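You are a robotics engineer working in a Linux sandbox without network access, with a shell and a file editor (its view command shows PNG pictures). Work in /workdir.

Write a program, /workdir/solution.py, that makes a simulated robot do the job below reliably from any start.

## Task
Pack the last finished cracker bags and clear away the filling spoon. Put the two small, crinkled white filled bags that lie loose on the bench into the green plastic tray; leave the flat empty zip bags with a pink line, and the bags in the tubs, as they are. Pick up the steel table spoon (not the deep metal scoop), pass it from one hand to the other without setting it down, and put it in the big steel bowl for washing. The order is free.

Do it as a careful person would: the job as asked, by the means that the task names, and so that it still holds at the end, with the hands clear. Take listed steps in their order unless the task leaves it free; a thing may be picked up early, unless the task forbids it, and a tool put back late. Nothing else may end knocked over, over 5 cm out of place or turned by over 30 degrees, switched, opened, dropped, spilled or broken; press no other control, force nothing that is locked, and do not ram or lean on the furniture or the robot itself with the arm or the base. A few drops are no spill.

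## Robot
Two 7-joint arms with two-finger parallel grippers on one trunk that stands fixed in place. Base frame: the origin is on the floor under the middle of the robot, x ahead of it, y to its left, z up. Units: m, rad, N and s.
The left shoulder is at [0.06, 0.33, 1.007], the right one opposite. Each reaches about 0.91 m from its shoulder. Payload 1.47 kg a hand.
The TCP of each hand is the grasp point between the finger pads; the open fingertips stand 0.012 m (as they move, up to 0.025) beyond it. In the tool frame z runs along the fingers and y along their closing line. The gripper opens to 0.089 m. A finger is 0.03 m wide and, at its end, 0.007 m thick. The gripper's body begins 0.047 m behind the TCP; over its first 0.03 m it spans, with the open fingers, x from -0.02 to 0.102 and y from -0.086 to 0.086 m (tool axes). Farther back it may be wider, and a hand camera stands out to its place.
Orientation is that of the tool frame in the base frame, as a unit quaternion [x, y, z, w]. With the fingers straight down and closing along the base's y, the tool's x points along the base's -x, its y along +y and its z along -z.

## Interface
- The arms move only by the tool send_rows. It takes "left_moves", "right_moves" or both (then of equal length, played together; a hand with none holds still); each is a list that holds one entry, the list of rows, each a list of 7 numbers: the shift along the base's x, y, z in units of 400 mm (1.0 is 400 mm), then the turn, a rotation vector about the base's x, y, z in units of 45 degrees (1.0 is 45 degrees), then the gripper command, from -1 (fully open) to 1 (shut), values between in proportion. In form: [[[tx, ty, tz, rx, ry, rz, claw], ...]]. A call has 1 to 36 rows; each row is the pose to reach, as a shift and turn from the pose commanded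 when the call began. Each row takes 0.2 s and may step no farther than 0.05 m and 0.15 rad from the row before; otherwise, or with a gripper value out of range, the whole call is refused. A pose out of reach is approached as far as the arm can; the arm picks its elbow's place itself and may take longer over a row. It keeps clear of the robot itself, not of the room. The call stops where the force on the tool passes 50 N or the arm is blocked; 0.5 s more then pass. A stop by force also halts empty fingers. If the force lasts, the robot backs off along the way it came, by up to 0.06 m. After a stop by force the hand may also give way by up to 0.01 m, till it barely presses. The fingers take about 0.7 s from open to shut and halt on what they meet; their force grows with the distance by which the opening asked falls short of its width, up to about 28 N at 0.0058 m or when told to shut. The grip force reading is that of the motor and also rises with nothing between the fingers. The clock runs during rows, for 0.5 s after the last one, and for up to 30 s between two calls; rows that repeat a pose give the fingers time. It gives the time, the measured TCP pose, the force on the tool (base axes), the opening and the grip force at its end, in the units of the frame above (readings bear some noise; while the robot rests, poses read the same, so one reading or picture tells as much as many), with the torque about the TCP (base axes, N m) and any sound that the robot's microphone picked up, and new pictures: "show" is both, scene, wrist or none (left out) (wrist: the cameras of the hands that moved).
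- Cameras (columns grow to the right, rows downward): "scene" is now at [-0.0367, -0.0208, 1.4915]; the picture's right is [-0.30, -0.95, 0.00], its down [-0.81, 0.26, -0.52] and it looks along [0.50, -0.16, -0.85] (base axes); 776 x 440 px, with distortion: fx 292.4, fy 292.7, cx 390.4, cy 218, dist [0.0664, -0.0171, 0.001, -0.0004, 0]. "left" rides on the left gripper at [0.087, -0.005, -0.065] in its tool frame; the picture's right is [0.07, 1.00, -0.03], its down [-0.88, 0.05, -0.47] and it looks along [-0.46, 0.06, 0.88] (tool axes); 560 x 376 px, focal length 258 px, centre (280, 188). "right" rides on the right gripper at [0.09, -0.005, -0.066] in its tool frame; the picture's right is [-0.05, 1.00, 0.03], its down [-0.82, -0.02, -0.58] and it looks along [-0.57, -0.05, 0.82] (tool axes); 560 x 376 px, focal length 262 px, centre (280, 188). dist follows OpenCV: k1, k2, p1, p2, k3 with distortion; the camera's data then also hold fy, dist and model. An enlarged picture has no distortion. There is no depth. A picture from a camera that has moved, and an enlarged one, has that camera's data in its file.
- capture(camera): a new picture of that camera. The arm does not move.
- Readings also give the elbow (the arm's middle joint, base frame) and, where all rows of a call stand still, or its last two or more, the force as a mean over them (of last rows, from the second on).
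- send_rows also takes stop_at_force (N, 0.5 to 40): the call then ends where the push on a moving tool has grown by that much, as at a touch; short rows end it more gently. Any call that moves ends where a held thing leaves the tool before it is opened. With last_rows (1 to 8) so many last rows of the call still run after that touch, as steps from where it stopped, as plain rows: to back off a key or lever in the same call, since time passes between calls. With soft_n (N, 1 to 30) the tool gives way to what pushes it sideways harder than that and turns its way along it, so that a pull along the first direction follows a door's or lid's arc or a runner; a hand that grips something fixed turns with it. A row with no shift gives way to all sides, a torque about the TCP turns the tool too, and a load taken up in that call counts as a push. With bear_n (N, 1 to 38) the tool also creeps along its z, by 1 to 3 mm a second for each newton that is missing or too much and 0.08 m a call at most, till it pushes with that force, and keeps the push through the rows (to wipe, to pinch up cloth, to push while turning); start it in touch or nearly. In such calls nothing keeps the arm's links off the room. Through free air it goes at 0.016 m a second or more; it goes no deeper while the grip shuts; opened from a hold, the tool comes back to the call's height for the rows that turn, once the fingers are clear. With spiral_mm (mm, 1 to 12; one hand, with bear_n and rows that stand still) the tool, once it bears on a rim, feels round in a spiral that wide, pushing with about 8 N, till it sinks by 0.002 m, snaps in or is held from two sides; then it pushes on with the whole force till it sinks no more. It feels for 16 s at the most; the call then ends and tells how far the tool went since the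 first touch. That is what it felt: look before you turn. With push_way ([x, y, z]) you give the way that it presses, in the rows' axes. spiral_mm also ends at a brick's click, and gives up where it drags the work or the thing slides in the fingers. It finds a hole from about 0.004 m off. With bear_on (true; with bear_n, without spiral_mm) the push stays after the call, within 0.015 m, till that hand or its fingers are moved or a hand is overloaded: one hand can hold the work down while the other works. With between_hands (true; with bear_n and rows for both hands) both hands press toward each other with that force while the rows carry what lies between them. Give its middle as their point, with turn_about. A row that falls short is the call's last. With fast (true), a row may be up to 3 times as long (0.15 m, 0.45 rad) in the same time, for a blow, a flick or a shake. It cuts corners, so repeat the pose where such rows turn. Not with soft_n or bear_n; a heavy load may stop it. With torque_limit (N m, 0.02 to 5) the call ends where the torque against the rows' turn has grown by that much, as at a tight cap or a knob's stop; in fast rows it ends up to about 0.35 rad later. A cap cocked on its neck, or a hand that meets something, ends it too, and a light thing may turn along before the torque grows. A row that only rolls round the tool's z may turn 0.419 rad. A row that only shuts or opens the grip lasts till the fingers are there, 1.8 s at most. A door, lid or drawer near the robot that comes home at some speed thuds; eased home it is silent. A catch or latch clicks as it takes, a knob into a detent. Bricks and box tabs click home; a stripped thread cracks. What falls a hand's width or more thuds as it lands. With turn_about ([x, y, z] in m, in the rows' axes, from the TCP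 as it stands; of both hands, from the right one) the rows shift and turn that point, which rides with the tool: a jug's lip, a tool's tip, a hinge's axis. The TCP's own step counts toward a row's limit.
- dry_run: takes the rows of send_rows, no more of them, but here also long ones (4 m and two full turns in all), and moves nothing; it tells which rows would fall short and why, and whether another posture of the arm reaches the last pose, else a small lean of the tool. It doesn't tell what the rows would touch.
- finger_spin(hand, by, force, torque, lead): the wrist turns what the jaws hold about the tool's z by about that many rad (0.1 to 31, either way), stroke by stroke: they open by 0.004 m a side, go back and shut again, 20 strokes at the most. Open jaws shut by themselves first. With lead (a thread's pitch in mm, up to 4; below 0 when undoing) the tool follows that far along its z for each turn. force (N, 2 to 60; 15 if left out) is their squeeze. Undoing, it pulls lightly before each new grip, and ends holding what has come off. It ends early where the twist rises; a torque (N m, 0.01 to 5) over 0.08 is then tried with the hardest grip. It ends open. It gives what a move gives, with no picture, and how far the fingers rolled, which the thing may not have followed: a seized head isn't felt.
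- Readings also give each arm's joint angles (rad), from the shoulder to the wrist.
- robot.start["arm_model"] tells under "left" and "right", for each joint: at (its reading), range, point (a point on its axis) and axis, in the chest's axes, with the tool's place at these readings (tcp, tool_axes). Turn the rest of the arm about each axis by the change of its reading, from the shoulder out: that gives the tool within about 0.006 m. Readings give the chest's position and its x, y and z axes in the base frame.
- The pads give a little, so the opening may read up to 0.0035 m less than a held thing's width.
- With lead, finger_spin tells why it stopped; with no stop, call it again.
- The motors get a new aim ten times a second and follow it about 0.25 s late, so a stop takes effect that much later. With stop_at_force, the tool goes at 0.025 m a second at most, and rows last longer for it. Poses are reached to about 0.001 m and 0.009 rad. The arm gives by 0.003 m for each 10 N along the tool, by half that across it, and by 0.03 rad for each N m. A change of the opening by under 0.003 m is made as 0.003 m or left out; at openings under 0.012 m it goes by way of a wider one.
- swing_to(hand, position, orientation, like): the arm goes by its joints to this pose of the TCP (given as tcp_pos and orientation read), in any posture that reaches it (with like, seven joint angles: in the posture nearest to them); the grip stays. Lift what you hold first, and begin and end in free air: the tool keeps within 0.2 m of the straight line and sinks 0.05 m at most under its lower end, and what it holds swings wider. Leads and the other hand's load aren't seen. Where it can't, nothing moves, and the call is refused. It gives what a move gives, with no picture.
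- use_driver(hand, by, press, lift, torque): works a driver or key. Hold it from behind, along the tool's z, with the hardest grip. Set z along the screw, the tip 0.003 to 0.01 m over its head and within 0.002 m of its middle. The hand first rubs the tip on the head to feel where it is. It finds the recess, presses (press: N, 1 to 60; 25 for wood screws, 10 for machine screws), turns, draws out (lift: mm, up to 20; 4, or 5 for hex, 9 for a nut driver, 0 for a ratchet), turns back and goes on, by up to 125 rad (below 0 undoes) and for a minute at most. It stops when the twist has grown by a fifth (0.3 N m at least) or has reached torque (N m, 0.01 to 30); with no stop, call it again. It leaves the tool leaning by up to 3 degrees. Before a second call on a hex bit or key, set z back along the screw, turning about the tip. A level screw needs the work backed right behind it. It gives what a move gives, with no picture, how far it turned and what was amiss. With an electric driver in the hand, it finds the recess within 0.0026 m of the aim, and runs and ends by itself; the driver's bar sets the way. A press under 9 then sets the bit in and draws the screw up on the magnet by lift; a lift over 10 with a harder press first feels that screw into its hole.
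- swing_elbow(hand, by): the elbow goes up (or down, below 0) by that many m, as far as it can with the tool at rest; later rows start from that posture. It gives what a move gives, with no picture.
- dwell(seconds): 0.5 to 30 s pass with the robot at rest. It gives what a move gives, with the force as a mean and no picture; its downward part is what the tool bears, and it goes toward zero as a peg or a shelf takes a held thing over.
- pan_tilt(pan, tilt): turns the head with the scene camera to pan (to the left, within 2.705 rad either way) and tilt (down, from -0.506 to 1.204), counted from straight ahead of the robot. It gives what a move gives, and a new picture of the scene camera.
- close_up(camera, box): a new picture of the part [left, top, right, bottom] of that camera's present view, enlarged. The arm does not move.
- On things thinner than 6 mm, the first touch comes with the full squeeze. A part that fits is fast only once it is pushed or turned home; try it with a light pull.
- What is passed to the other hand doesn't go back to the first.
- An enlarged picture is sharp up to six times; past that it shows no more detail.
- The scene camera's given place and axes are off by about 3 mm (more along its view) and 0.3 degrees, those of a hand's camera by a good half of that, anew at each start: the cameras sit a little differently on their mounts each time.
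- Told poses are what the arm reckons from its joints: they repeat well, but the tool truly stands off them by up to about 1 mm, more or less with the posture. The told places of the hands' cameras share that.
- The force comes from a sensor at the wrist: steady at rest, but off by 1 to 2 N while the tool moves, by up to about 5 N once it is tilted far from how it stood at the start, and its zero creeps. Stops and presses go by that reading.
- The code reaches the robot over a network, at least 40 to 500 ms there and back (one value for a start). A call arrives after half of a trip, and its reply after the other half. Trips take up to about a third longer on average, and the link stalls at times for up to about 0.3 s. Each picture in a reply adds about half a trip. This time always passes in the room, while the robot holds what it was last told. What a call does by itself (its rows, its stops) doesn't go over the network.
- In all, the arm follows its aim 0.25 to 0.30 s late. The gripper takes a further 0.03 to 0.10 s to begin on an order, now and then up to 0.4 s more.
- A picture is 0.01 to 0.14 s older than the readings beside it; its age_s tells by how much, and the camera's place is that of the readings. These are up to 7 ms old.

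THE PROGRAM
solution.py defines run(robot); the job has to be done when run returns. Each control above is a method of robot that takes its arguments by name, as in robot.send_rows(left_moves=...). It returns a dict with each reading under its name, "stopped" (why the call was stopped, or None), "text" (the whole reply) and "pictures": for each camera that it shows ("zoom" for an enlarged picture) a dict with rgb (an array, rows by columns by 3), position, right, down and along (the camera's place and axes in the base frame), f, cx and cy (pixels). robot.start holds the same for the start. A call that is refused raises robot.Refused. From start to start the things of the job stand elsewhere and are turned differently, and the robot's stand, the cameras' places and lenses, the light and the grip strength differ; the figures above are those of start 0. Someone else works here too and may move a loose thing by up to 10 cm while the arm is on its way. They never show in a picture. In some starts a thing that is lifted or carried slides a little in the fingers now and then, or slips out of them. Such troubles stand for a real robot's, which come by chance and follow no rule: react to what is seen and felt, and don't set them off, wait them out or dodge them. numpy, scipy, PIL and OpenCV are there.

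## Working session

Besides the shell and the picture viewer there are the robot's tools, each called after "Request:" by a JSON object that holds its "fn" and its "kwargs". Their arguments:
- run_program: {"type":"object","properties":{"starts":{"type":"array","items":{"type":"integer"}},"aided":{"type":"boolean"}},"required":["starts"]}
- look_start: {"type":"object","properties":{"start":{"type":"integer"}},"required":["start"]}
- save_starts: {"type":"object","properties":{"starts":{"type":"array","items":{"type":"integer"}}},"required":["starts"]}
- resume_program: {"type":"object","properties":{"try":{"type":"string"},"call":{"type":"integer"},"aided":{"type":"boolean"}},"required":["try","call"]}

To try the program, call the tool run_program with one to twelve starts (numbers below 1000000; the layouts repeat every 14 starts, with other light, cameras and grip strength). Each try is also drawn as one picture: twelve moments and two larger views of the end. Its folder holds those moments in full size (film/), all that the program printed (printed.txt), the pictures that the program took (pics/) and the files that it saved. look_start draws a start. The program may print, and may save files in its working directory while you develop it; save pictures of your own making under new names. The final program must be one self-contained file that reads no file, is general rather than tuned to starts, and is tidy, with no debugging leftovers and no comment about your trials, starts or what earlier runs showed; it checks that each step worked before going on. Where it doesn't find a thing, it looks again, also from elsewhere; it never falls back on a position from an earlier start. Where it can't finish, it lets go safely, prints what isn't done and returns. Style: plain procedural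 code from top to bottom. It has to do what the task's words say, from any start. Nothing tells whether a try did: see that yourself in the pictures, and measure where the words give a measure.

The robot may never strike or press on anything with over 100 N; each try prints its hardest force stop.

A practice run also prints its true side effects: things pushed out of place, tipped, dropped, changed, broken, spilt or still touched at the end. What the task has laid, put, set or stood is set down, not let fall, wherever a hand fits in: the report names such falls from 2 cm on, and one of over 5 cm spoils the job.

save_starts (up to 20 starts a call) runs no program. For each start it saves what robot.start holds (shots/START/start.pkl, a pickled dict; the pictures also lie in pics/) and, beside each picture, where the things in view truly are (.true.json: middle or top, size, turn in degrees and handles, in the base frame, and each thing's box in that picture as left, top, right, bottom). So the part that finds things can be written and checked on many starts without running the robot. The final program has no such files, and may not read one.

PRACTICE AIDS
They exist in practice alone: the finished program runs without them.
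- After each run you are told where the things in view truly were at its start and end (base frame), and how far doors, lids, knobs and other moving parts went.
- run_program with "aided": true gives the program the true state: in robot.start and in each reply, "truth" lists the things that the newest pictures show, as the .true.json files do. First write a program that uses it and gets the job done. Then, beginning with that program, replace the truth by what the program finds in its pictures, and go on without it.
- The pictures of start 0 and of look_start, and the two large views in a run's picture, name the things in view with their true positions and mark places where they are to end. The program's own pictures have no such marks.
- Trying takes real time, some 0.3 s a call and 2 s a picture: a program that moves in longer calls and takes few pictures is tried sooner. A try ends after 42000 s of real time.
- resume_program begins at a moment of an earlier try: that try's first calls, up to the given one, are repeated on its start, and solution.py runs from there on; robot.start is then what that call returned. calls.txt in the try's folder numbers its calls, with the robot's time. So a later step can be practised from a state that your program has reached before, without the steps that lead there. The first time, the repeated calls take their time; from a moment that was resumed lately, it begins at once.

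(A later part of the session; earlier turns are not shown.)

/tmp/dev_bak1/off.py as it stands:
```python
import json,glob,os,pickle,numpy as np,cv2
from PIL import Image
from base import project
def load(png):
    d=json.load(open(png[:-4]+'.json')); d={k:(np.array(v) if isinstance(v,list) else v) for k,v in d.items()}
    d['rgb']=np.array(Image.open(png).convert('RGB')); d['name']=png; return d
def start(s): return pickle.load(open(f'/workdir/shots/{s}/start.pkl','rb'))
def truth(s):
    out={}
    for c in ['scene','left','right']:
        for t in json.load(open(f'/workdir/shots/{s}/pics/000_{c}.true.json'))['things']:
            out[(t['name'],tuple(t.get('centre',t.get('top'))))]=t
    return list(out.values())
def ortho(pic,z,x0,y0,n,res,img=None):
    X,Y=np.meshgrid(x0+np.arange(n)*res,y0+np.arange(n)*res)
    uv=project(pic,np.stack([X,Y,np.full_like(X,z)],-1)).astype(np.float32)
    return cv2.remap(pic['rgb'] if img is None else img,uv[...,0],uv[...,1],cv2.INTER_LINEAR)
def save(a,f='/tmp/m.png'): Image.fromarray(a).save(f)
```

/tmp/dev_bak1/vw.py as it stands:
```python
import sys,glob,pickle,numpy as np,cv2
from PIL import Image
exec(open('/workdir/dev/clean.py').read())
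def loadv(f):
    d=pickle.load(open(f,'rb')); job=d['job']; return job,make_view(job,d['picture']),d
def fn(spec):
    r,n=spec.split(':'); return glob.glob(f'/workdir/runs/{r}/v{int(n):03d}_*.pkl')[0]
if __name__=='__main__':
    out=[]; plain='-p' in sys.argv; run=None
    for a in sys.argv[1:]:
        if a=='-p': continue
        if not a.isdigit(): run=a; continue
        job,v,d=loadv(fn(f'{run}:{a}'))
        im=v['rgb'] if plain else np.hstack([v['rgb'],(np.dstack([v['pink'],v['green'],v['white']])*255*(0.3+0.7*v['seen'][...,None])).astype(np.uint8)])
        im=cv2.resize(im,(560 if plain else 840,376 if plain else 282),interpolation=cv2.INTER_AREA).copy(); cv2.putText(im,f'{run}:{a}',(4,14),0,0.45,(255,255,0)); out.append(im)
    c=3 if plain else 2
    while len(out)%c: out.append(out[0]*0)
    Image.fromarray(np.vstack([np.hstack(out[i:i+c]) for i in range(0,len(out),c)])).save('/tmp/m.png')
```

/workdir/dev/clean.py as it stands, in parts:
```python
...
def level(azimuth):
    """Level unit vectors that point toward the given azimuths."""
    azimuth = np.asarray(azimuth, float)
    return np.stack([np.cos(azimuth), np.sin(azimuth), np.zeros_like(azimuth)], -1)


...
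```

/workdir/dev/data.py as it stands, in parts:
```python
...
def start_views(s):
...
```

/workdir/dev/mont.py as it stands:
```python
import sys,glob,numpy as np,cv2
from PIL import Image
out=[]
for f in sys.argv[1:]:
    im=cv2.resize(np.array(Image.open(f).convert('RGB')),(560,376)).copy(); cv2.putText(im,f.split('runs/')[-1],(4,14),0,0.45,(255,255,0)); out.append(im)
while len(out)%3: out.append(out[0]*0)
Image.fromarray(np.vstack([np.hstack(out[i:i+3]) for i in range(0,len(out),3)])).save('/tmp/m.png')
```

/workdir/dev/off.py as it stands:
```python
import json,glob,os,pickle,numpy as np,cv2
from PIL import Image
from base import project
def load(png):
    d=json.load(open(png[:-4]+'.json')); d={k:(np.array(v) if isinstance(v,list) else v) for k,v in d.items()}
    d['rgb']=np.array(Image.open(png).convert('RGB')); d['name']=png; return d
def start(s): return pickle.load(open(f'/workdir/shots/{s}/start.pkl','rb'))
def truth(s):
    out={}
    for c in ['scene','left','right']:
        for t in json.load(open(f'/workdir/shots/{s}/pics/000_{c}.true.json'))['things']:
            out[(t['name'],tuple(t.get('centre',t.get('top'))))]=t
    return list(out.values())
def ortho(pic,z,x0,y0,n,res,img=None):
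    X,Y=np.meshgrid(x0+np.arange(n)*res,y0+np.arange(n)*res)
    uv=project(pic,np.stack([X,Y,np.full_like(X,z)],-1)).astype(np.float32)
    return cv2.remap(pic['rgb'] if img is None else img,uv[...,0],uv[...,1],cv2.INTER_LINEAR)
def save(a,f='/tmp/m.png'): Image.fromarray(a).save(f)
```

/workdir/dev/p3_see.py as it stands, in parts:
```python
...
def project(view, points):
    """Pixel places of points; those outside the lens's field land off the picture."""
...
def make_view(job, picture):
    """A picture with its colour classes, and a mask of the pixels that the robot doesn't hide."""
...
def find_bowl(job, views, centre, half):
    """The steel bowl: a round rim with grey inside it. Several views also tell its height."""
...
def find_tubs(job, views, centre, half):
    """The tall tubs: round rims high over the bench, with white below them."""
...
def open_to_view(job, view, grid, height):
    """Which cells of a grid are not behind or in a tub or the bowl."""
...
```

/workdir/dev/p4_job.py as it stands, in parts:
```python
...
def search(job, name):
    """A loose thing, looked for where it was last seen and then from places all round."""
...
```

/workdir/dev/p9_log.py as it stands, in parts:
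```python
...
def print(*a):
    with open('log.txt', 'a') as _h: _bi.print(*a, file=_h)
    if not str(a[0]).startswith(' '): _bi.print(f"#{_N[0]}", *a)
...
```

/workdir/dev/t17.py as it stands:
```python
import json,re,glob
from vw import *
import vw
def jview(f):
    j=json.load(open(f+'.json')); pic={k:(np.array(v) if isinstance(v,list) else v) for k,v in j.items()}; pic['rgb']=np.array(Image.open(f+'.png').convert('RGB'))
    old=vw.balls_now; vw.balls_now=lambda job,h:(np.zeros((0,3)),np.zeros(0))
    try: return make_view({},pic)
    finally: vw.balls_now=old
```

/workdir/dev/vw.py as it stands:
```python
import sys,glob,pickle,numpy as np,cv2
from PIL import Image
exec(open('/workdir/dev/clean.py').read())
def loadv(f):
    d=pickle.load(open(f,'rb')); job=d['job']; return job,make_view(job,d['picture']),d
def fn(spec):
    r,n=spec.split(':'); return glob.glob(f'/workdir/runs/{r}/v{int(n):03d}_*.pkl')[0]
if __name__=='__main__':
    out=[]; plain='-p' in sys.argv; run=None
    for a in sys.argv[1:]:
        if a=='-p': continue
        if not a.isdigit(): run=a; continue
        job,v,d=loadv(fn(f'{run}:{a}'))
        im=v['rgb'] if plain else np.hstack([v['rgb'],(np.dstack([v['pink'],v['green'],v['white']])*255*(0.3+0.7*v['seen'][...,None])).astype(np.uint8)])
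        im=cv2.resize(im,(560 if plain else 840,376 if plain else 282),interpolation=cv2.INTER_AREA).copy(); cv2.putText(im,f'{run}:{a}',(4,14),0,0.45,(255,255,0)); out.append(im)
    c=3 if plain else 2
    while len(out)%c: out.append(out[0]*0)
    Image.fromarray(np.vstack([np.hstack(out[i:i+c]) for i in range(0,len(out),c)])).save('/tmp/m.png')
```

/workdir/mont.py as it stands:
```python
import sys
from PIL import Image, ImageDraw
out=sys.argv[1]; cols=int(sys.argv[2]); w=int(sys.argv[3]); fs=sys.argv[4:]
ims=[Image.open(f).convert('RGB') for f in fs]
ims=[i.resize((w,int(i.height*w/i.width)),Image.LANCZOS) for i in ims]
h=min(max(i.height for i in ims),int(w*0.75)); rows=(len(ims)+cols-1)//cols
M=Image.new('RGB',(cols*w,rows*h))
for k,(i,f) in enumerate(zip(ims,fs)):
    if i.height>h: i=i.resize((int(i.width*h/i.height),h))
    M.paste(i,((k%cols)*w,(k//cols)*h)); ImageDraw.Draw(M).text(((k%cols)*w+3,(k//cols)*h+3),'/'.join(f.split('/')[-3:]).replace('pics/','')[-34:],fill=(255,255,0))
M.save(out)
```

View /workdir/runs/026_start7002/film.png

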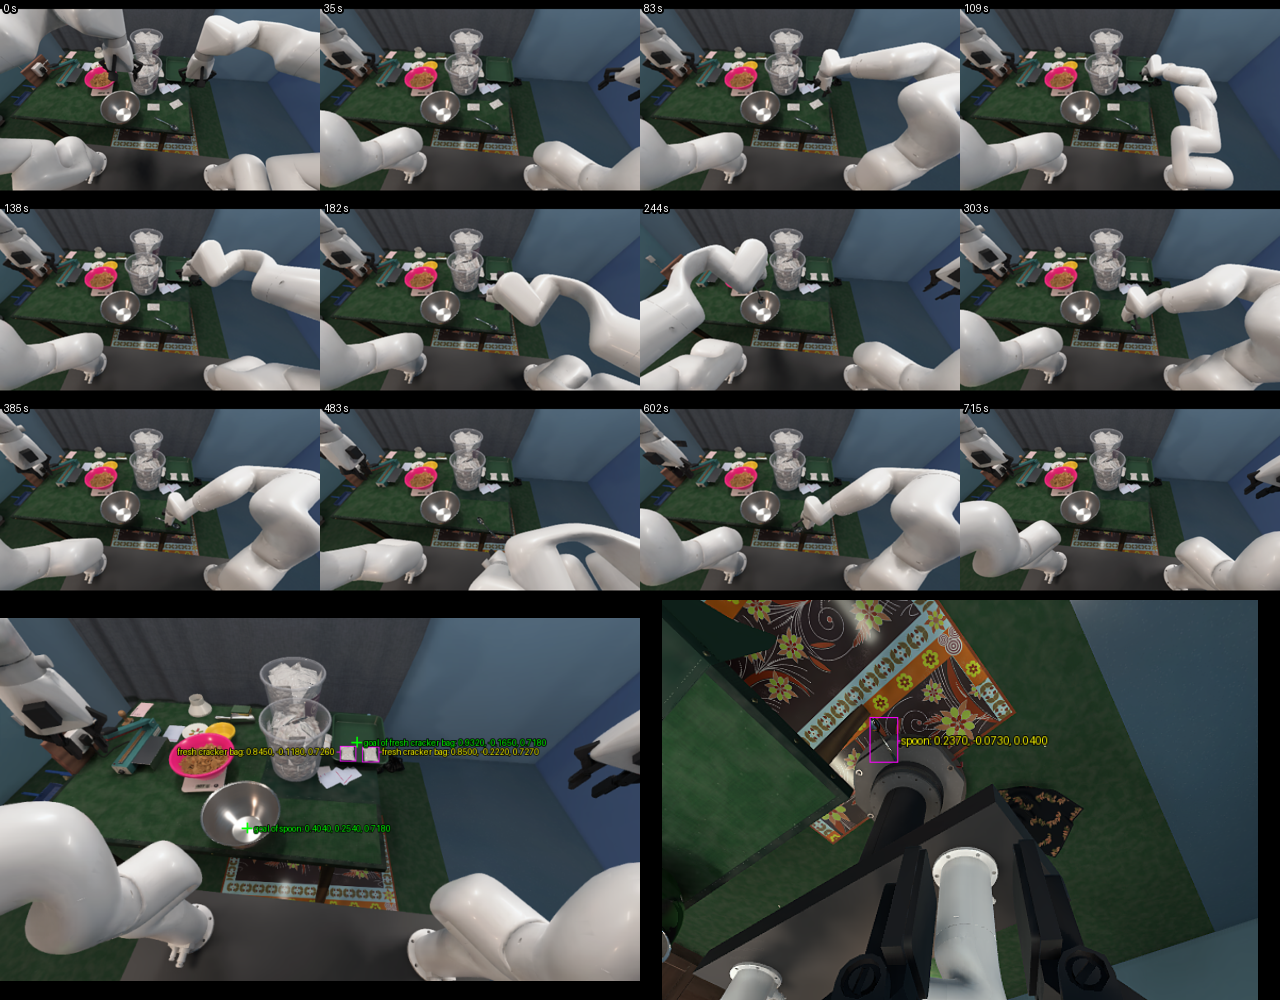

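```bash
cd /workdir/dev && cp ../solution.py bak/solution_026.py; ls ../runs/026_start7002/pics/*.png | xargs -n1 basename | sed 's/.png//' | tr '\n' ' '; python mont.py $(ls ../runs/026_start7002/pics/*.png | head -6)
```

```text
000_left 000_right 000_scene 006_left 011_right 015_left 018_left 022_right 027_right 030_right 035_right 039_right 041_right 052_right 056_left 060_right 064_right 066_right 071_right 074_right 077_right 086_right 089_right 094_right 096_right 102_right 106_right 117_left 120_left 122_left 135_right 139_right 141_right 146_right 151_right 161_left 164_left 166_left 174_right 178_right 180_right 186_right 190_right 200_left 203_left 205_left 215_right 217_right 220_right 223_right 228_right 230_right 235_right 240_right 249_left 252_left 254_left 264_right 267_right 269_right 275_right 282_right 284_right 286_right 288_right 292_left 296_right 300_left 303_right 306_right 308_right 310_right 312_right 
```

View /tmp/m.png

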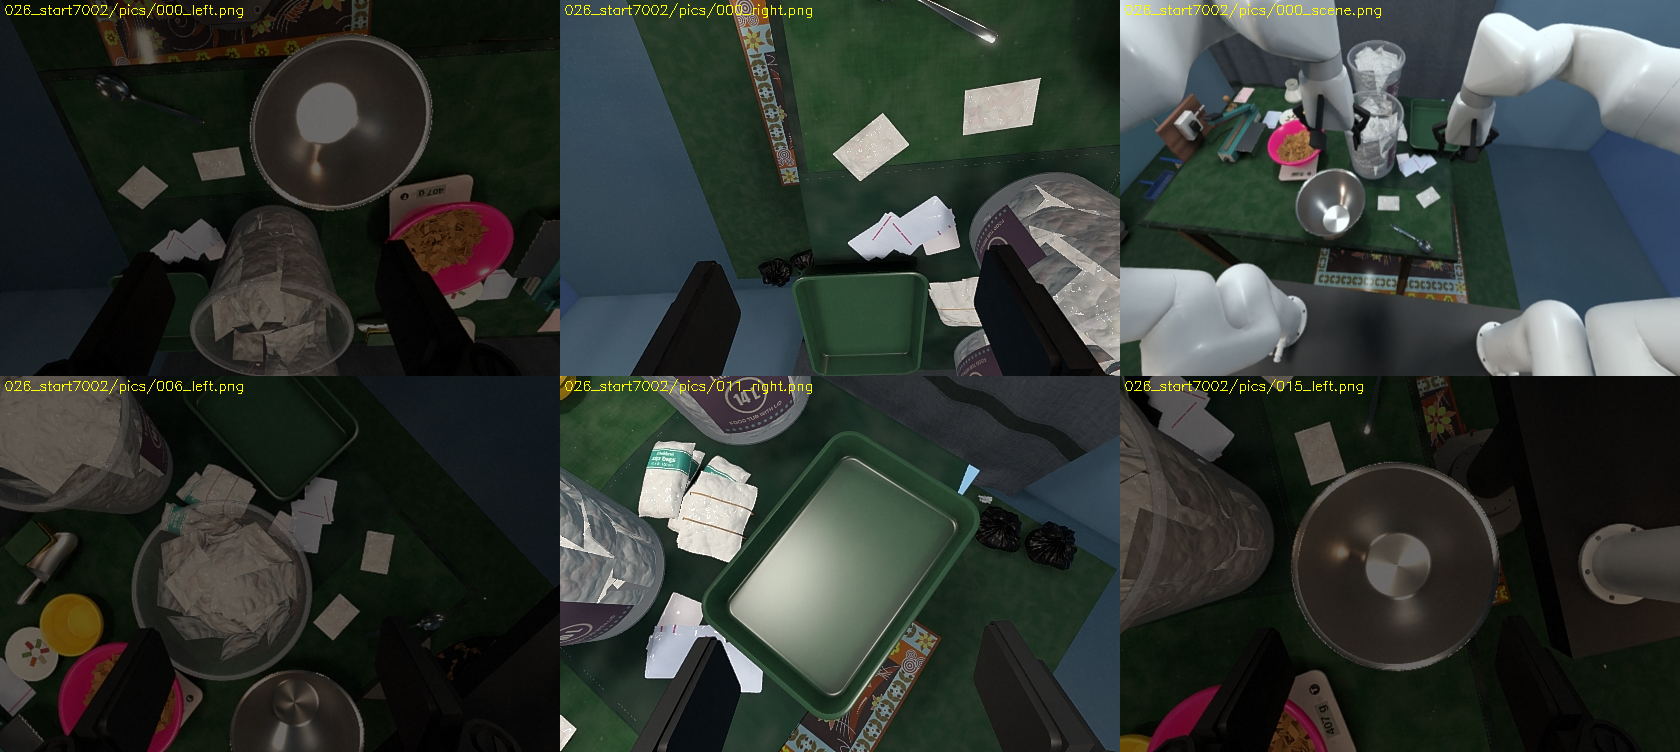

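Request:
{"fn": "save_starts", "kwargs": {"starts": [7002,20001,20002,20003,20004,20005,20006,20007,20008,20009,20010,20011,20012,20013,20014,20015,20016,20017,20018,20019]}}

```text
shots/7002: start.pkl, pics/000_scene.true.json, pics/000_right.true.json, pics/000_left.true.json
shots/20001: start.pkl, pics/000_scene.true.json, pics/000_right.true.json, pics/000_left.true.json
shots/20002: start.pkl, pics/000_scene.true.json, pics/000_right.true.json, pics/000_left.true.json
shots/20003: start.pkl, pics/000_scene.true.json, pics/000_right.true.json, pics/000_left.true.json
shots/20004: start.pkl, pics/000_scene.true.json, pics/000_right.true.json, pics/000_left.true.json
shots/20005: start.pkl, pics/000_scene.true.json, pics/000_right.true.json, pics/000_left.true.json
shots/20006: start.pkl, pics/000_scene.true.json, pics/000_right.true.json, pics/000_left.true.json
shots/20007: start.pkl, pics/000_scene.true.json, pics/000_right.true.json, pics/000_left.true.json
shots/20008: start.pkl, pics/000_scene.true.json, pics/000_right.true.json, pics/000_left.true.json
shots/20009: start.pkl, pics/000_scene.true.json, pics/000_right.true.json, pics/000_left.true.json
shots/20010: start.pkl, pics/000_scene.true.json, pics/000_right.true.json, pics/000_left.true.json
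shots/20011: start.pkl, pics/000_scene.true.json, pics/000_right.true.json, pics/000_left.true.json
shots/20012: start.pkl, pics/000_scene.true.json, pics/000_right.true.json, pics/000_left.true.json
shots/20013: start.pkl, pics/000_scene.true.json, pics/000_right.true.json, pics/000_left.true.json
shots/20014: start.pkl, pics/000_scene.true.json, pics/000_right.true.json, pics/000_left.true.json
shots/20015: start.pkl, pics/000_scene.true.json, pics/000_right.true.json, pics/000_left.true.json
shots/20016: start.pkl, pics/000_scene.true.json, pics/000_right.true.json, pics/000_left.true.json
shots/20017: start.pkl, pics/000_scene.true.json, pics/000_right.true.json, pics/000_left.true.json
shots/20018: start.pkl, pics/000_scene.true.json, pics/000_right.true.json, pics/000_left.true.json
shots/20019: start.pkl, pics/000_scene.true.json, pics/000_right.true.json, pics/000_left.true.json
```

```bash
cd /workdir/dev && export OMP_NUM_THREADS=1 OPENBLAS_NUM_THREADS=1; cat > t20.py <<'E'
import glob,re,numpy as np,cv2,pickle
from PIL import Image
D={}
for d in glob.glob('/workdir/runs/*/pics')+glob.glob('/workdir/shots/*/pics'):
    s=int(re.search(r'(\d+)/pics',d).group(1))
    for cam in ('scene','left','right'):
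        fs=glob.glob(f'{d}/000_{cam}.png')
        if fs and (s,cam) not in D:
            im=np.array(Image.open(fs[0]).convert('RGB')).astype(np.float32); g=im.mean(2)
            D[s,cam]=(fs[0],im.reshape(-1,3).max(0),np.percentile(im.min(2),[50,95,99,99.9]),np.median(np.abs(g-cv2.blur(g,(3,3)))),np.median(g))
pickle.dump(D,open('/tmp/cams.pkl','wb')); print(len(D)//3,'starts')
for name,key in (('max',lambda v:v[1].mean()),('p99',lambda v:v[2][2]),('median',lambda v:v[4]),('noise',lambda v:v[3])):
    L=sorted(D,key=lambda k:key(D[k])); print(name,[(k[0],k[1][0],round(float(key(D[k])),1)) for k in L[:7]+[L[len(L)//2]]+L[-5:]])
E
python t20.py
```

```text
125 starts
max [(7002, 'l', 113.0), (214, 'r', 197.7), (207, 'l', 198.0), (20001, 'l', 220.3), (3, 'l', 220.7), (20002, 'l', 221.0), (122, 's', 222.7), (83, 's', 255.0), (20019, 'l', 255.0), (20019, 'r', 255.0), (20017, 's', 255.0), (20017, 'l', 255.0), (20017, 'r', 255.0)]
p99 [(7002, 'l', 100.0), (207, 'l', 174.0), (214, 'r', 174.0), (81, 'r', 177.0), (20002, 'l', 182.0), (20018, 'r', 186.0), (2, 'r', 188.0), (36, 'r', 232.0), (7013, 's', 255.0), (22, 's', 255.0), (20004, 's', 255.0), (20015, 'l', 255.0), (20010, 'l', 255.0)]
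median [(7002, 'l', 19.3), (207, 'l', 37.0), (20002, 'l', 38.7), (49, 'l', 40.0), (217, 'l', 41.3), (94, 'l', 42.3), (63, 'l', 42.7), (20003, 's', 62.7), (208, 's', 94.0), (20, 's', 97.0), (222, 'l', 97.7), (215, 'l', 98.0), (206, 's', 102.3)]
noise [(20015, 's', 0.5), (7002, 's', 0.5), (202, 'r', 0.5), (7010, 's', 0.5), (39, 's', 0.5), (81, 's', 0.5), (3, 'l', 0.5), (57, 's', 0.9), (21, 'l', 1.7), (218, 'l', 1.7), (29, 'r', 1.7), (219, 'l', 1.7), (16, 'l', 1.7)]
```

Request:
{"fn": "save_starts", "kwargs": {"starts": [31000,31001,31002,31003,31004,31005,31006,31007,31008,31009,31010,31011,31012,31013,31014,31015,31016,31017,31018,31019]}}

```text
shots/31000: start.pkl, pics/000_scene.true.json, pics/000_right.true.json, pics/000_left.true.json
shots/31001: start.pkl, pics/000_scene.true.json, pics/000_right.true.json, pics/000_left.true.json
shots/31002: start.pkl, pics/000_scene.true.json, pics/000_right.true.json, pics/000_left.true.json
shots/31003: start.pkl, pics/000_scene.true.json, pics/000_right.true.json, pics/000_left.true.json
shots/31004: start.pkl, pics/000_scene.true.json, pics/000_right.true.json, pics/000_left.true.json
shots/31005: start.pkl, pics/000_scene.true.json, pics/000_right.true.json, pics/000_left.true.json
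shots/31006: start.pkl, pics/000_scene.true.json, pics/000_right.true.json, pics/000_left.true.json
shots/31007: start.pkl, pics/000_scene.true.json, pics/000_right.true.json, pics/000_left.true.json
shots/31008: start.pkl, pics/000_scene.true.json, pics/000_right.true.json, pics/000_left.true.json
shots/31009: start.pkl, pics/000_scene.true.json, pics/000_right.true.json, pics/000_left.true.json
shots/31010: start.pkl, pics/000_scene.true.json, pics/000_right.true.json, pics/000_left.true.json
shots/31011: start.pkl, pics/000_scene.true.json, pics/000_right.true.json, pics/000_left.true.json
shots/31012: start.pkl, pics/000_scene.true.json, pics/000_right.true.json, pics/000_left.true.json
shots/31013: start.pkl, pics/000_scene.true.json, pics/000_right.true.json, pics/000_left.true.json
shots/31014: start.pkl, pics/000_scene.true.json, pics/000_right.true.json, pics/000_left.true.json
shots/31015: start.pkl, pics/000_scene.true.json, pics/000_right.true.json, pics/000_left.true.json
shots/31016: start.pkl, pics/000_scene.true.json, pics/000_right.true.json, pics/000_left.true.json
shots/31017: start.pkl, pics/000_scene.true.json, pics/000_right.true.json, pics/000_left.true.json
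shots/31018: start.pkl, pics/000_scene.true.json, pics/000_right.true.json, pics/000_left.true.json
shots/31019: start.pkl, pics/000_scene.true.json, pics/000_right.true.json, pics/000_left.true.json
```

Request:
{"fn": "save_starts", "kwargs": {"starts": [31020,31021,31022,31023,31024,31025,31026,31027,31028,31029,31030,31031,31032,31033,31034,31035,31036,31037,31038,31039]}}

```text
shots/31020: start.pkl, pics/000_scene.true.json, pics/000_right.true.json, pics/000_left.true.json
shots/31021: start.pkl, pics/000_scene.true.json, pics/000_right.true.json, pics/000_left.true.json
shots/31022: start.pkl, pics/000_scene.true.json, pics/000_right.true.json, pics/000_left.true.json
shots/31023: start.pkl, pics/000_scene.true.json, pics/000_right.true.json, pics/000_left.true.json
shots/31024: start.pkl, pics/000_scene.true.json, pics/000_right.true.json, pics/000_left.true.json
shots/31025: start.pkl, pics/000_scene.true.json, pics/000_right.true.json, pics/000_left.true.json
shots/31026: start.pkl, pics/000_scene.true.json, pics/000_right.true.json, pics/000_left.true.json
shots/31027: start.pkl, pics/000_scene.true.json, pics/000_right.true.json, pics/000_left.true.json
shots/31028: start.pkl, pics/000_scene.true.json, pics/000_right.true.json, pics/000_left.true.json
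shots/31029: start.pkl, pics/000_scene.true.json, pics/000_right.true.json, pics/000_left.true.json
shots/31030: start.pkl, pics/000_scene.true.json, pics/000_right.true.json, pics/000_left.true.json
shots/31031: start.pkl, pics/000_scene.true.json, pics/000_right.true.json, pics/000_left.true.json
shots/31032: start.pkl, pics/000_scene.true.json, pics/000_right.true.json, pics/000_left.true.json
shots/31033: start.pkl, pics/000_scene.true.json, pics/000_right.true.json, pics/000_left.true.json
shots/31034: start.pkl, pics/000_scene.true.json, pics/000_right.true.json, pics/000_left.true.json
shots/31035: start.pkl, pics/000_scene.true.json, pics/000_right.true.json, pics/000_left.true.json
shots/31036: start.pkl, pics/000_scene.true.json, pics/000_right.true.json, pics/000_left.true.json
shots/31037: start.pkl, pics/000_scene.true.json, pics/000_right.true.json, pics/000_left.true.json
shots/31038: start.pkl, pics/000_scene.true.json, pics/000_right.true.json, pics/000_left.true.json
shots/31039: start.pkl, pics/000_scene.true.json, pics/000_right.true.json, pics/000_left.true.json
```

Request:
{"fn": "save_starts", "kwargs": {"starts": [420000,420001,420002,420003,420004,420005,420006,420007,420008,420009,420010,420011,420012,420013,420014,420015,420016,420017,420018,420019]}}

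```text
shots/420000: start.pkl, pics/000_scene.true.json, pics/000_right.true.json, pics/000_left.true.json
shots/420001: start.pkl, pics/000_scene.true.json, pics/000_right.true.json, pics/000_left.true.json
shots/420002: start.pkl, pics/000_scene.true.json, pics/000_right.true.json, pics/000_left.true.json
shots/420003: start.pkl, pics/000_scene.true.json, pics/000_right.true.json, pics/000_left.true.json
shots/420004: start.pkl, pics/000_scene.true.json, pics/000_right.true.json, pics/000_left.true.json
shots/420005: start.pkl, pics/000_scene.true.json, pics/000_right.true.json, pics/000_left.true.json
shots/420006: start.pkl, pics/000_scene.true.json, pics/000_right.true.json, pics/000_left.true.json
shots/420007: start.pkl, pics/000_scene.true.json, pics/000_right.true.json, pics/000_left.true.json
shots/420008: start.pkl, pics/000_scene.true.json, pics/000_right.true.json, pics/000_left.true.json
shots/420009: start.pkl, pics/000_scene.true.json, pics/000_right.true.json, pics/000_left.true.json
shots/420010: start.pkl, pics/000_scene.true.json, pics/000_right.true.json, pics/000_left.true.json
shots/420011: start.pkl, pics/000_scene.true.json, pics/000_right.true.json, pics/000_left.true.json
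shots/420012: start.pkl, pics/000_scene.true.json, pics/000_right.true.json, pics/000_left.true.json
shots/420013: start.pkl, pics/000_scene.true.json, pics/000_right.true.json, pics/000_left.true.json
shots/420014: start.pkl, pics/000_scene.true.json, pics/000_right.true.json, pics/000_left.true.json
shots/420015: start.pkl, pics/000_scene.true.json, pics/000_right.true.json, pics/000_left.true.json
shots/420016: start.pkl, pics/000_scene.true.json, pics/000_right.true.json, pics/000_left.true.json
shots/420017: start.pkl, pics/000_scene.true.json, pics/000_right.true.json, pics/000_left.true.json
shots/420018: start.pkl, pics/000_scene.true.json, pics/000_right.true.json, pics/000_left.true.json
shots/420019: start.pkl, pics/000_scene.true.json, pics/000_right.true.json, pics/000_left.true.json
```

Request:
{"fn": "save_starts", "kwargs": {"starts": [420020,420021,420022,420023,420024,420025,420026,420027,420028,420029,420030,420031,420032,420033,420034,420035,420036,420037,420038,420039]}}

```text
shots/420020: start.pkl, pics/000_scene.true.json, pics/000_right.true.json, pics/000_left.true.json
shots/420021: start.pkl, pics/000_scene.true.json, pics/000_right.true.json, pics/000_left.true.json
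shots/420022: start.pkl, pics/000_scene.true.json, pics/000_right.true.json, pics/000_left.true.json
shots/420023: start.pkl, pics/000_scene.true.json, pics/000_right.true.json, pics/000_left.true.json
shots/420024: start.pkl, pics/000_scene.true.json, pics/000_right.true.json, pics/000_left.true.json
shots/420025: start.pkl, pics/000_scene.true.json, pics/000_right.true.json, pics/000_left.true.json
shots/420026: start.pkl, pics/000_scene.true.json, pics/000_right.true.json, pics/000_left.true.json
shots/420027: start.pkl, pics/000_scene.true.json, pics/000_right.true.json, pics/000_left.true.json
shots/420028: start.pkl, pics/000_scene.true.json, pics/000_right.true.json, pics/000_left.true.json
shots/420029: start.pkl, pics/000_scene.true.json, pics/000_right.true.json, pics/000_left.true.json
shots/420030: start.pkl, pics/000_scene.true.json, pics/000_right.true.json, pics/000_left.true.json
shots/420031: start.pkl, pics/000_scene.true.json, pics/000_right.true.json, pics/000_left.true.json
shots/420032: start.pkl, pics/000_scene.true.json, pics/000_right.true.json, pics/000_left.true.json
shots/420033: start.pkl, pics/000_scene.true.json, pics/000_right.true.json, pics/000_left.true.json
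shots/420034: start.pkl, pics/000_scene.true.json, pics/000_right.true.json, pics/000_left.true.json
shots/420035: start.pkl, pics/000_scene.true.json, pics/000_right.true.json, pics/000_left.true.json
shots/420036: start.pkl, pics/000_scene.true.json, pics/000_right.true.json, pics/000_left.true.json
shots/420037: start.pkl, pics/000_scene.true.json, pics/000_right.true.json, pics/000_left.true.json
shots/420038: start.pkl, pics/000_scene.true.json, pics/000_right.true.json, pics/000_left.true.json
shots/420039: start.pkl, pics/000_scene.true.json, pics/000_right.true.json, pics/000_left.true.json
```

Request:
{"fn": "save_starts", "kwargs": {"starts": [850000,850001,850002,850003,850004,850005,850006,850007,850008,850009,850010,850011,850012,850013,850014,850015,850016,850017,850018,850019]}}

```text
shots/850000: start.pkl, pics/000_scene.true.json, pics/000_right.true.json, pics/000_left.true.json
shots/850001: start.pkl, pics/000_scene.true.json, pics/000_right.true.json, pics/000_left.true.json
shots/850002: start.pkl, pics/000_scene.true.json, pics/000_right.true.json, pics/000_left.true.json
shots/850003: start.pkl, pics/000_scene.true.json, pics/000_right.true.json, pics/000_left.true.json
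shots/850004: start.pkl, pics/000_scene.true.json, pics/000_right.true.json, pics/000_left.true.json
shots/850005: start.pkl, pics/000_scene.true.json, pics/000_right.true.json, pics/000_left.true.json
shots/850006: start.pkl, pics/000_scene.true.json, pics/000_right.true.json, pics/000_left.true.json
shots/850007: start.pkl, pics/000_scene.true.json, pics/000_right.true.json, pics/000_left.true.json
shots/850008: start.pkl, pics/000_scene.true.json, pics/000_right.true.json, pics/000_left.true.json
shots/850009: start.pkl, pics/000_scene.true.json, pics/000_right.true.json, pics/000_left.true.json
shots/850010: start.pkl, pics/000_scene.true.json, pics/000_right.true.json, pics/000_left.true.json
shots/850011: start.pkl, pics/000_scene.true.json, pics/000_right.true.json, pics/000_left.true.json
shots/850012: start.pkl, pics/000_scene.true.json, pics/000_right.true.json, pics/000_left.true.json
shots/850013: start.pkl, pics/000_scene.true.json, pics/000_right.true.json, pics/000_left.true.json
shots/850014: start.pkl, pics/000_scene.true.json, pics/000_right.true.json, pics/000_left.true.json
shots/850015: start.pkl, pics/000_scene.true.json, pics/000_right.true.json, pics/000_left.true.json
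shots/850016: start.pkl, pics/000_scene.true.json, pics/000_right.true.json, pics/000_left.true.json
shots/850017: start.pkl, pics/000_scene.true.json, pics/000_right.true.json, pics/000_left.true.json
shots/850018: start.pkl, pics/000_scene.true.json, pics/000_right.true.json, pics/000_left.true.json
shots/850019: start.pkl, pics/000_scene.true.json, pics/000_right.true.json, pics/000_left.true.json
```

Request:
{"fn": "save_starts", "kwargs": {"starts": [850020,850021,850022,850023,850024,850025,850026,850027,850028,850029,850030,850031,850032,850033,850034,850035,850036,850037,850038,850039]}}

```text
shots/850020: start.pkl, pics/000_scene.true.json, pics/000_right.true.json, pics/000_left.true.json
shots/850021: start.pkl, pics/000_scene.true.json, pics/000_right.true.json, pics/000_left.true.json
shots/850022: start.pkl, pics/000_scene.true.json, pics/000_right.true.json, pics/000_left.true.json
shots/850023: start.pkl, pics/000_scene.true.json, pics/000_right.true.json, pics/000_left.true.json
shots/850024: start.pkl, pics/000_scene.true.json, pics/000_right.true.json, pics/000_left.true.json
shots/850025: start.pkl, pics/000_scene.true.json, pics/000_right.true.json, pics/000_left.true.json
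shots/850026: start.pkl, pics/000_scene.true.json, pics/000_right.true.json, pics/000_left.true.json
shots/850027: start.pkl, pics/000_scene.true.json, pics/000_right.true.json, pics/000_left.true.json
shots/850028: start.pkl, pics/000_scene.true.json, pics/000_right.true.json, pics/000_left.true.json
shots/850029: start.pkl, pics/000_scene.true.json, pics/000_right.true.json, pics/000_left.true.json
shots/850030: start.pkl, pics/000_scene.true.json, pics/000_right.true.json, pics/000_left.true.json
shots/850031: start.pkl, pics/000_scene.true.json, pics/000_right.true.json, pics/000_left.true.json
shots/850032: start.pkl, pics/000_scene.true.json, pics/000_right.true.json, pics/000_left.true.json
shots/850033: start.pkl, pics/000_scene.true.json, pics/000_right.true.json, pics/000_left.true.json
shots/850034: start.pkl, pics/000_scene.true.json, pics/000_right.true.json, pics/000_left.true.json
shots/850035: start.pkl, pics/000_scene.true.json, pics/000_right.true.json, pics/000_left.true.json
shots/850036: start.pkl, pics/000_scene.true.json, pics/000_right.true.json, pics/000_left.true.json
shots/850037: start.pkl, pics/000_scene.true.json, pics/000_right.true.json, pics/000_left.true.json
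shots/850038: start.pkl, pics/000_scene.true.json, pics/000_right.true.json, pics/000_left.true.json
shots/850039: start.pkl, pics/000_scene.true.json, pics/000_right.true.json, pics/000_left.true.json
```

```bash
cd /workdir/dev && export OMP_NUM_THREADS=1 OPENBLAS_NUM_THREADS=1; python t20.py; cat data.py | head -40; cat ev3.py | head -50
```

```text
245 starts
max [(7002, 'l', 113.0), (214, 'r', 197.7), (207, 'l', 198.0), (850016, 'r', 200.0), (420039, 'l', 218.7), (850035, 'l', 219.3), (31016, 'l', 219.7), (221, 's', 255.0), (420029, 's', 255.0), (420029, 'l', 255.0), (420029, 'r', 255.0), (31031, 's', 255.0), (31031, 'r', 255.0)]
p99 [(7002, 'l', 100.0), (31006, 'r', 116.0), (850016, 'r', 153.0), (420039, 'l', 166.0), (31038, 'r', 170.0), (420022, 'r', 170.0), (420010, 'r', 173.0), (52, 'r', 232.0), (850009, 's', 255.0), (850012, 'l', 255.0), (850027, 'l', 255.0), (420004, 'r', 255.0), (31028, 's', 255.0)]
median [(7002, 'l', 19.3), (850025, 'l', 32.3), (420039, 'l', 33.7), (420007, 'l', 35.7), (420022, 'r', 36.0), (207, 'l', 37.0), (31011, 'l', 38.3), (38, 'r', 63.3), (31033, 'r', 99.7), (850038, 'l', 100.7), (850008, 'l', 100.7), (206, 's', 102.3), (850008, 's', 106.7)]
noise [(20015, 's', 0.5), (31021, 's', 0.5), (31019, 'l', 0.5), (7002, 's', 0.5), (31020, 's', 0.5), (202, 'r', 0.5), (7010, 's', 0.5), (420009, 'l', 0.9), (29, 'r', 1.7), (219, 'l', 1.7), (16, 'l', 1.7), (31036, 'l', 1.7), (850021, 'r', 1.8)]
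import sys,glob,pickle,os,json,numpy as np,cv2
from PIL import Image
import off
exec(open('/workdir/dev/clean.py').read())
class _R: pass
def start_views(s):
    st=off.start(s); T=off.truth(s); r=_R(); r.start=st; job=new_job(r)
    T=T+[t for t in off.truth(s%14) if not any(u['name']==t['name'] and u.get('centre')==t.get('centre') for u in T)]
    tray=[t for t in T if t['name']=='green tray' and 'top' in t][0]; b=tray['top'][2]-0.004; job['bench']=b
    bowl=([t['top'] for t in T if t['name']=='mixing bowl']+[{10:[0.441,0.982,0],13:[0.795,0.297,0]}.get(s%14)])[0]
    yaw=np.radians((tray['yaw']+90)%180-90); tr=np.array(tray['top'][:2]+[b]); F=spin(yaw)
    job['bowl']={'place':np.array(bowl[:2]+[b]),'held by':None}; job['tray']={'place':tr,'yaw':yaw,'size':np.array([0.34,0.241])}
    job['tubs']=[{'place':tr+F@[-0.235,0.305,0],'radius':0.135,'rim':0.245},{'place':tr+F@[0.11,0.315,0],'radius':0.147,'rim':0.265}]
    for c,p in st['pictures'].items(): yield dict(name=f's{s}:{c}',job=job,picture=p,truth=T,who=['start'],cam=c)
def run_views(pattern):
    for r in sorted(glob.glob('/workdir/runs/'+pattern)):
        s=int(r.split('start')[-1]); known={t['name']:t for t in off.truth(s%14) if t['name']=='spoon'}
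        bags=[t for t in off.truth(s%14) if t['name']=='fresh cracker bag']
        for f in sorted(glob.glob(r+'/v*.pkl')):
            d=pickle.load(open(f,'rb')); T=list(d['job']['now'].get('truth') or [])
            for t in T:
                if t['name']=='spoon': known['spoon']=t
            d.update(name=os.path.basename(r)+':'+os.path.basename(f)[1:4],truth=[t for t in T if t['name']!='spoon']+list(known.values()),bags0=bags); yield d
def centre_of(d):
    p=d['picture']; z=d['job']['bench']; return p['position']+p['along']*(z-p['position'][2])/p['along'][2]
def patch(view,hit,z,L=0.12,W=0.06,res=0.001):
    a,b=np.meshgrid(np.arange(-L,L,res),np.arange(-W,W,res))
    P=np.append(hit['place'][:2],z)+a[...,None]*level(hit['yaw'])+b[...,None]*level(hit['yaw']+np.pi/2)
    return cv2.remap(view['rgb'],project(view,P),None,cv2.INTER_LINEAR)
def sheet(items,cols=7,f='/tmp/m.png'):
    ims=[]
    for im,*txt in items:
        im=im.copy()
        for i,t in enumerate(txt): cv2.putText(im,t,(2,10+i*(im.shape[0]-14)),0,0.35,(255,255,0))
        ims.append(im)
    while len(ims)%cols: ims.append(ims[0]*0)
    Image.fromarray(np.vstack([np.hstack(ims[i:i+cols]) for i in range(0,len(ims),cols)])).save(f)
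from data import *
import time,itertools
from multiprocessing import Pool
cv2.setNumThreads(1); np.set_printoptions(linewidth=200,suppress=True)
NAME=sys.argv[1]; PAT=sys.argv[2]; NS=int(sys.argv[3]) if len(sys.argv)>3 else 0
for a in sys.argv[4:]: exec(open(a).read())
def one(d):
    job=d['job']; v=make_view(job,d['picture'])
    T=[t for t in d['truth'] if t['name']==('fresh cracker bag' if NAME=='bag' else 'spoon')]
    T=[t for t in T if not over_tray(job,t['centre']) and t['centre'][2]<job['bench']+0.04]
    c=centre_of(d) if d['cam']!='scene' else (job['bowl']['place']+job['tray']['place'])/2
    if d['who']==['start'] and T: c=np.array(T[0]['centre'])
    hs=find_loose(job,NAME,v,c,0.25 if 'aim' in d['who'] else 0.36,0.25 if NAME=='spoon' else 0.4)
    for h in hs:
        h['err']=[0,0,0]; h['ok']=False
        for t in T+(d.get('bags0',[]) if NAME=='bag' else []):
            if apart(h['place'],t['centre'])<0.025 and (NAME=='bag' or np.cos(h['yaw']-np.radians(t['yaw']))>0.98):
                h['ok']=True; e=(h['place']-t['centre'])@spin(np.radians(t['yaw'])); h['err']=[e[0]*1000,e[1]*1000,(np.degrees(h['yaw'])-t['yaw']+45)%90-45]; break
        h['im']=patch(v,h,job['bench']+0.012,*((0.08,0.055) if NAME=='bag' else (0.115,0.05))); h['name']=d['name'].replace('_start','s'); h['kind']='aim' if 'aim' in d['who'] else 'scene' if d['cam']=='scene' else 'over'
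    miss=[]
    for t in T:
        b=np.array(t['centre']); pts=b+(0.045*level(np.arange(8)*np.pi/4) if NAME=='bag' else np.outer([-0.08,0,0.08],level(np.radians(t['yaw']))))
        if apart(b,c)<0.15 and cv2.remap(v['seen'],project(v,pts[None]),None,cv2.INTER_LINEAR).min()>0.5 and open_to_view(job,v,pts[None,:,:2],b[2]).all() and not any(h['ok'] and apart(h['place'],b)<0.025 for h in hs): miss.append(d['name'])
    return miss,hs
if __name__=='__main__':
    mine=lambda w: ('survey' in w and 'overview' in w) or (('search' in w or 'aim' in w) and any('spoon' in x for x in w)==(NAME=='spoon'))
    D=[d for d in run_views(PAT) if mine(d['who'])]+[d for s in range(NS) for d in start_views(s) if d['cam']!='scene' or s<10]
    t=time.time(); R=Pool(2).map(one,D,4); print(len(R),time.time()-t); pickle.dump(R,open('/tmp/R3.pkl','wb'))
    print('missed',sum([m for m,_ in R],[]))
    H=[h for _,hs in R for h in hs]; T=sorted([h for h in H if h['ok']],key=lambda h:h['score']); F=sorted([h for h in H if not h['ok']],key=lambda h:-h['score'])
    for name,L in (('true',T),('true aim',[h for h in T if h['kind']=='aim']),('false',F)):
        if L: print(name,len(L)); print(np.round(np.percentile([[h['score'],*h['err']] for h in L],[0,5,25,50,75,95,100],axis=0).T[:4 if 'aim' in name else 1],2))
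    n=10 if NAME=='bag' else 7
    sheet([(h['im'],h['name'],f"{h['score']:.2f}") for h in T[:3*n]+F[:2*n]],n)
```

```bash
cd /workdir/dev && export OMP_NUM_THREADS=1 OPENBLAS_NUM_THREADS=1; cat > t21.py <<'E'
from data import *
np.set_printoptions(linewidth=200,suppress=True)
S=sorted(int(d) for d in os.listdir('/workdir/shots')); R=[]
for s in S:
    for d in start_views(s):
        v=make_view(d['job'],d['picture']); cols=[]
        for t in d['truth']:
            if t['name']!='fresh cracker bag': continue
            pts=np.array(t['centre'])+np.vstack([r*level(np.arange(8)*np.pi/4) for r in (0.006,0.013,0.02)]); px=project(v,pts[None])
            if cv2.remap(v['seen'],px,None,cv2.INTER_LINEAR).min()>0.9 and open_to_view(d['job'],v,pts[None,:,:2],pts[0,2]).all():
                cols.append(np.median(cv2.remap(d['picture']['rgb'],px,None,cv2.INTER_LINEAR)[0],0))
        if cols: R.append((d['name'],np.mean(cols,0)))
pickle.dump(R,open('/tmp/bagcols.pkl','wb'))
C=np.array([c for _,c in R]); print(len(C))
for name,x in (('level',C.mean(1)),('r-b',np.log(C[:,0]/C[:,2])),('g-m',np.log(C[:,1]/np.sqrt(C[:,0]*C[:,2])))):
    o=np.argsort(x); print(name,np.percentile(x,[0,1,5,50,95,99,100]).round(3),[R[i][0] for i in o[:5]],[R[i][0] for i in o[-4:]])
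E
time python t21.py
```

```text
480
level [ 81.333 157.598 176.379 210.458 248.025 254.417 255.   ] ['s7002:left', 's420025:scene', 's850016:right', 's420039:left', 's420022:right'] ['s850023:left', 's31034:left', 's420001:left', 's420020:right']
r-b [-0.116 -0.094 -0.045  0.072  0.189  0.256  0.307] ['s850023:right', 's8:scene', 's850029:left', 's420005:scene', 's13:left'] ['s20003:scene', 's850000:left', 's850025:right', 's31013:left']
g-m [-0.101 -0.076 -0.06   0.     0.067  0.083  0.099] ['s420036:scene', 's20015:right', 's6:scene', 's420030:left', 's8:right'] ['s850021:scene', 's420039:right', 's420022:scene', 's850009:right']
real	0m50.332s
user	0m48.785s
sys	0m0.972s
```

```bash
cd /workdir/dev && export OMP_NUM_THREADS=1 OPENBLAS_NUM_THREADS=1; python - <<'E'
import glob,numpy as np,cv2,pickle
from PIL import Image
for pat in ('026_start7002/pics/*left','025_start214/pics/*right','024_start207/pics/*left'):
    print(pat,[(int(np.percentile(im.mean(2),99.5)),int(im.max())) for im in (np.array(Image.open(f).convert('RGB')) for f in sorted(glob.glob('/workdir/runs/'+pat+'.png'))[:14])])
B=dict(pickle.load(open('/tmp/bagcols.pkl','rb'))); rows=[]
for k,c in B.items():
    s,cam=k[1:].split(':')
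    im=np.array(Image.open(f'/workdir/shots/{s}/pics/000_{cam}.png').convert('RGB')).mean(2)
    rows.append([c.mean(),*np.percentile(im,[98,99,99.5,99.8])])
rows=np.array(rows)
for i in range(1,5): print(np.percentile(rows[:,0]/rows[:,i],[0,1,5,50,95,99,100]).round(2), np.percentile(rows[:,i],[0,0.3,1,5,50]).round())
E
python mont.py ../shots/{31006/pics/000_right,850016/pics/000_right,420039/pics/000_left,31013/pics/000_left,420020/pics/000_right,850009/pics/000_right}.png;  python -c "
from PIL import Image
im=Image.open('/tmp/m.png'); im.resize((im.width*3//4,im.height*3//4),Image.LANCZOS).save('/tmp/m.png')"
```

```text
026_start7002/pics/*left [(102, 129), (94, 126), (102, 128), (100, 115), (98, 115), (99, 109), (93, 128), (92, 130), (94, 113), (101, 138), (97, 136), (101, 120), (100, 127), (94, 127)]
025_start214/pics/*right [(183, 203), (197, 213), (232, 241), (202, 227), (189, 210), (201, 224), (195, 216), (209, 224), (201, 218), (207, 222), (203, 231), (191, 216), (202, 214), (198, 216)]
024_start207/pics/*left [(182, 205), (188, 230), (191, 210), (204, 251), (209, 225), (177, 194), (195, 212), (197, 223), (180, 196), (202, 225), (191, 211), (199, 213), (212, 227), (191, 214)]
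[0.68 0.73 0.79 0.95 1.01 1.05 1.07] [ 94. 161. 173. 194. 230.]
[0.65 0.72 0.77 0.92 0.99 1.   1.  ] [101. 166. 182. 202. 239.]
[0.63 0.72 0.76 0.89 0.98 1.   1.  ] [102. 175. 191. 209. 245.]
[0.63 0.7  0.75 0.87 0.98 1.   1.  ] [103. 183. 198. 217. 250.]
```

View /tmp/m.png

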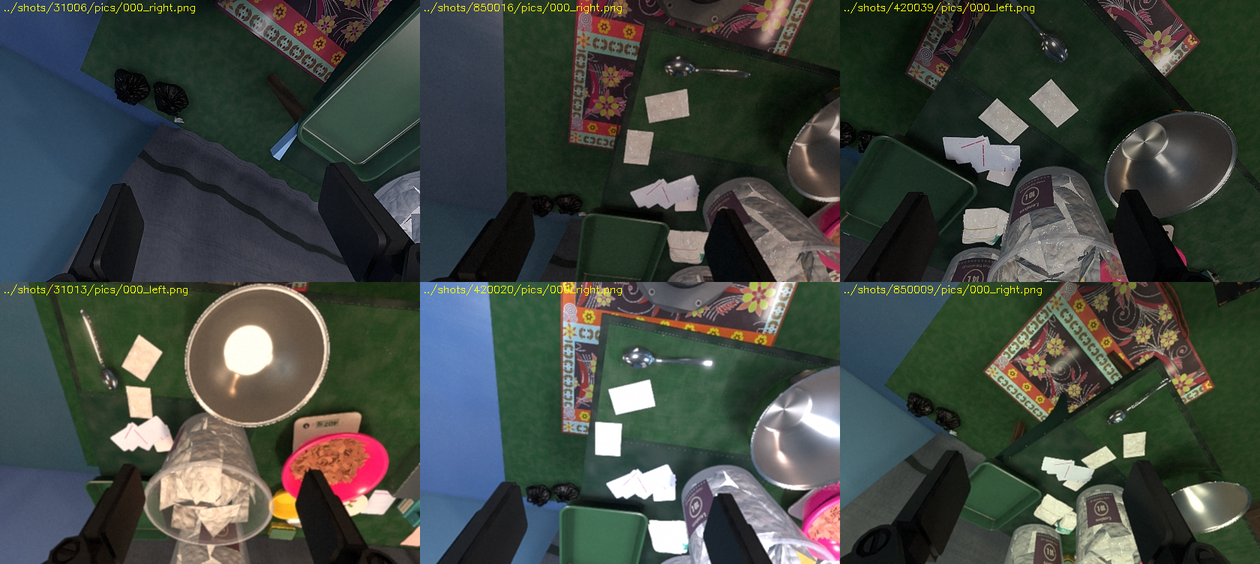

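```bash
cd /workdir/dev && export OMP_NUM_THREADS=1 OPENBLAS_NUM_THREADS=1; cat > t22.py <<'E'
from t17 import *
import t17
P='/workdir/runs/026_start7002/pics/'
for gain in (1,2.25):
    V=[]
    for n in ('000_scene','000_left','000_right','006_left','011_right','015_left'):
        v=jview(P+n)
        if 'left' in n:
            old=vw.balls_now; vw.balls_now=lambda job,h:(np.zeros((0,3)),np.zeros(0)); v=make_view({},{**v,'rgb':v['rgb']*float(gain)}); vw.balls_now=old
        V.append(v)
    job={'bench':0.715,'bowl':None,'tray':None,'tubs':[]}; mid=np.array([0.66,0.04,0.715])
    for k in (3,4,6):
        job['bowl']=find_bowl(job,V[:k],mid,0.65) or job['bowl']
        print(gain,k,job['bowl'] and job['bowl']['place'].round(3),[(t['place'][:2].round(3).tolist(),round(t['rim'],3)) for t in find_tubs(job,V[:k],mid,0.65)])
E
python t22.py; for n in 102_right 106_right 146_right 151_right 186_right 190_right 235_right 240_right 275_right; do echo $n $(python -c "import json;j=json.load(open('/workdir/runs/026_start7002/pics/$n.json'));print(j['position'],j['along'])"); done; python mont.py ../runs/026_start7002/pics/{060_right,064_right,066_right,106_right,269_right,275_right}.png;  python -c "
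from PIL import Image
im=Image.open('/tmp/m.png'); im.resize((im.width*3//4,im.height*3//4),Image.LANCZOS).save('/tmp/m.png')"
```

```text
1 3 [0.408 0.256 0.707] [([1.062, 0.16], np.float64(0.255)), ([0.03, -0.551], np.float64(0.235)), ([-0.006, 0.355], np.float64(0.275))]
1 4 [0.405 0.256 0.711] [([1.089, 0.163], np.float64(0.245)), ([0.03, -0.551], np.float64(0.235)), ([-0.006, 0.355], np.float64(0.275))]
1 6 [0.405 0.253 0.715] [([1.089, 0.163], np.float64(0.245)), ([0.03, -0.551], np.float64(0.235)), ([-0.009, 0.361], np.float64(0.275))]
2.25 3 [0.408 0.256 0.707] [([0.681, 0.136], np.float64(0.255)), ([1.062, 0.16], np.float64(0.255)), ([0.03, -0.551], np.float64(0.235))]
2.25 4 [0.405 0.256 0.711] [([1.089, 0.163], np.float64(0.245)), ([0.699, 0.13], np.float64(0.245)), ([0.03, -0.551], np.float64(0.235))]
2.25 6 [0.405 0.253 0.715] [([1.089, 0.163], np.float64(0.245)), ([0.696, 0.133], np.float64(0.245)), ([0.03, -0.551], np.float64(0.235))]
102_right [0.3135, -0.1345, 0.8043] [0.3065, 0.4425, -0.8428]
106_right [0.5198, -0.2321, 0.8727] [0.2397, 0.4793, -0.8443]
146_right [0.2676, -0.0979, 0.8042] [0.5091, 0.1697, -0.8438]
151_right [0.2634, -0.1082, 0.8743] [0.4931, 0.2134, -0.8434]
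186_right [0.3286, -0.1537, 0.8043] [0.2533, 0.4712, -0.8448]
190_right [0.4874, -0.2021, 0.8725] [0.2398, 0.4788, -0.8445]
235_right [0.4012, -0.0036, 0.8047] [-0.404, -0.3433, -0.8479]
240_right [0.2139, -0.1033, 0.8671] [0.531, 0.233, -0.8147]
275_right [0.3016, 0.0159, 0.8044] [0.2094, -0.488, -0.8474]
```

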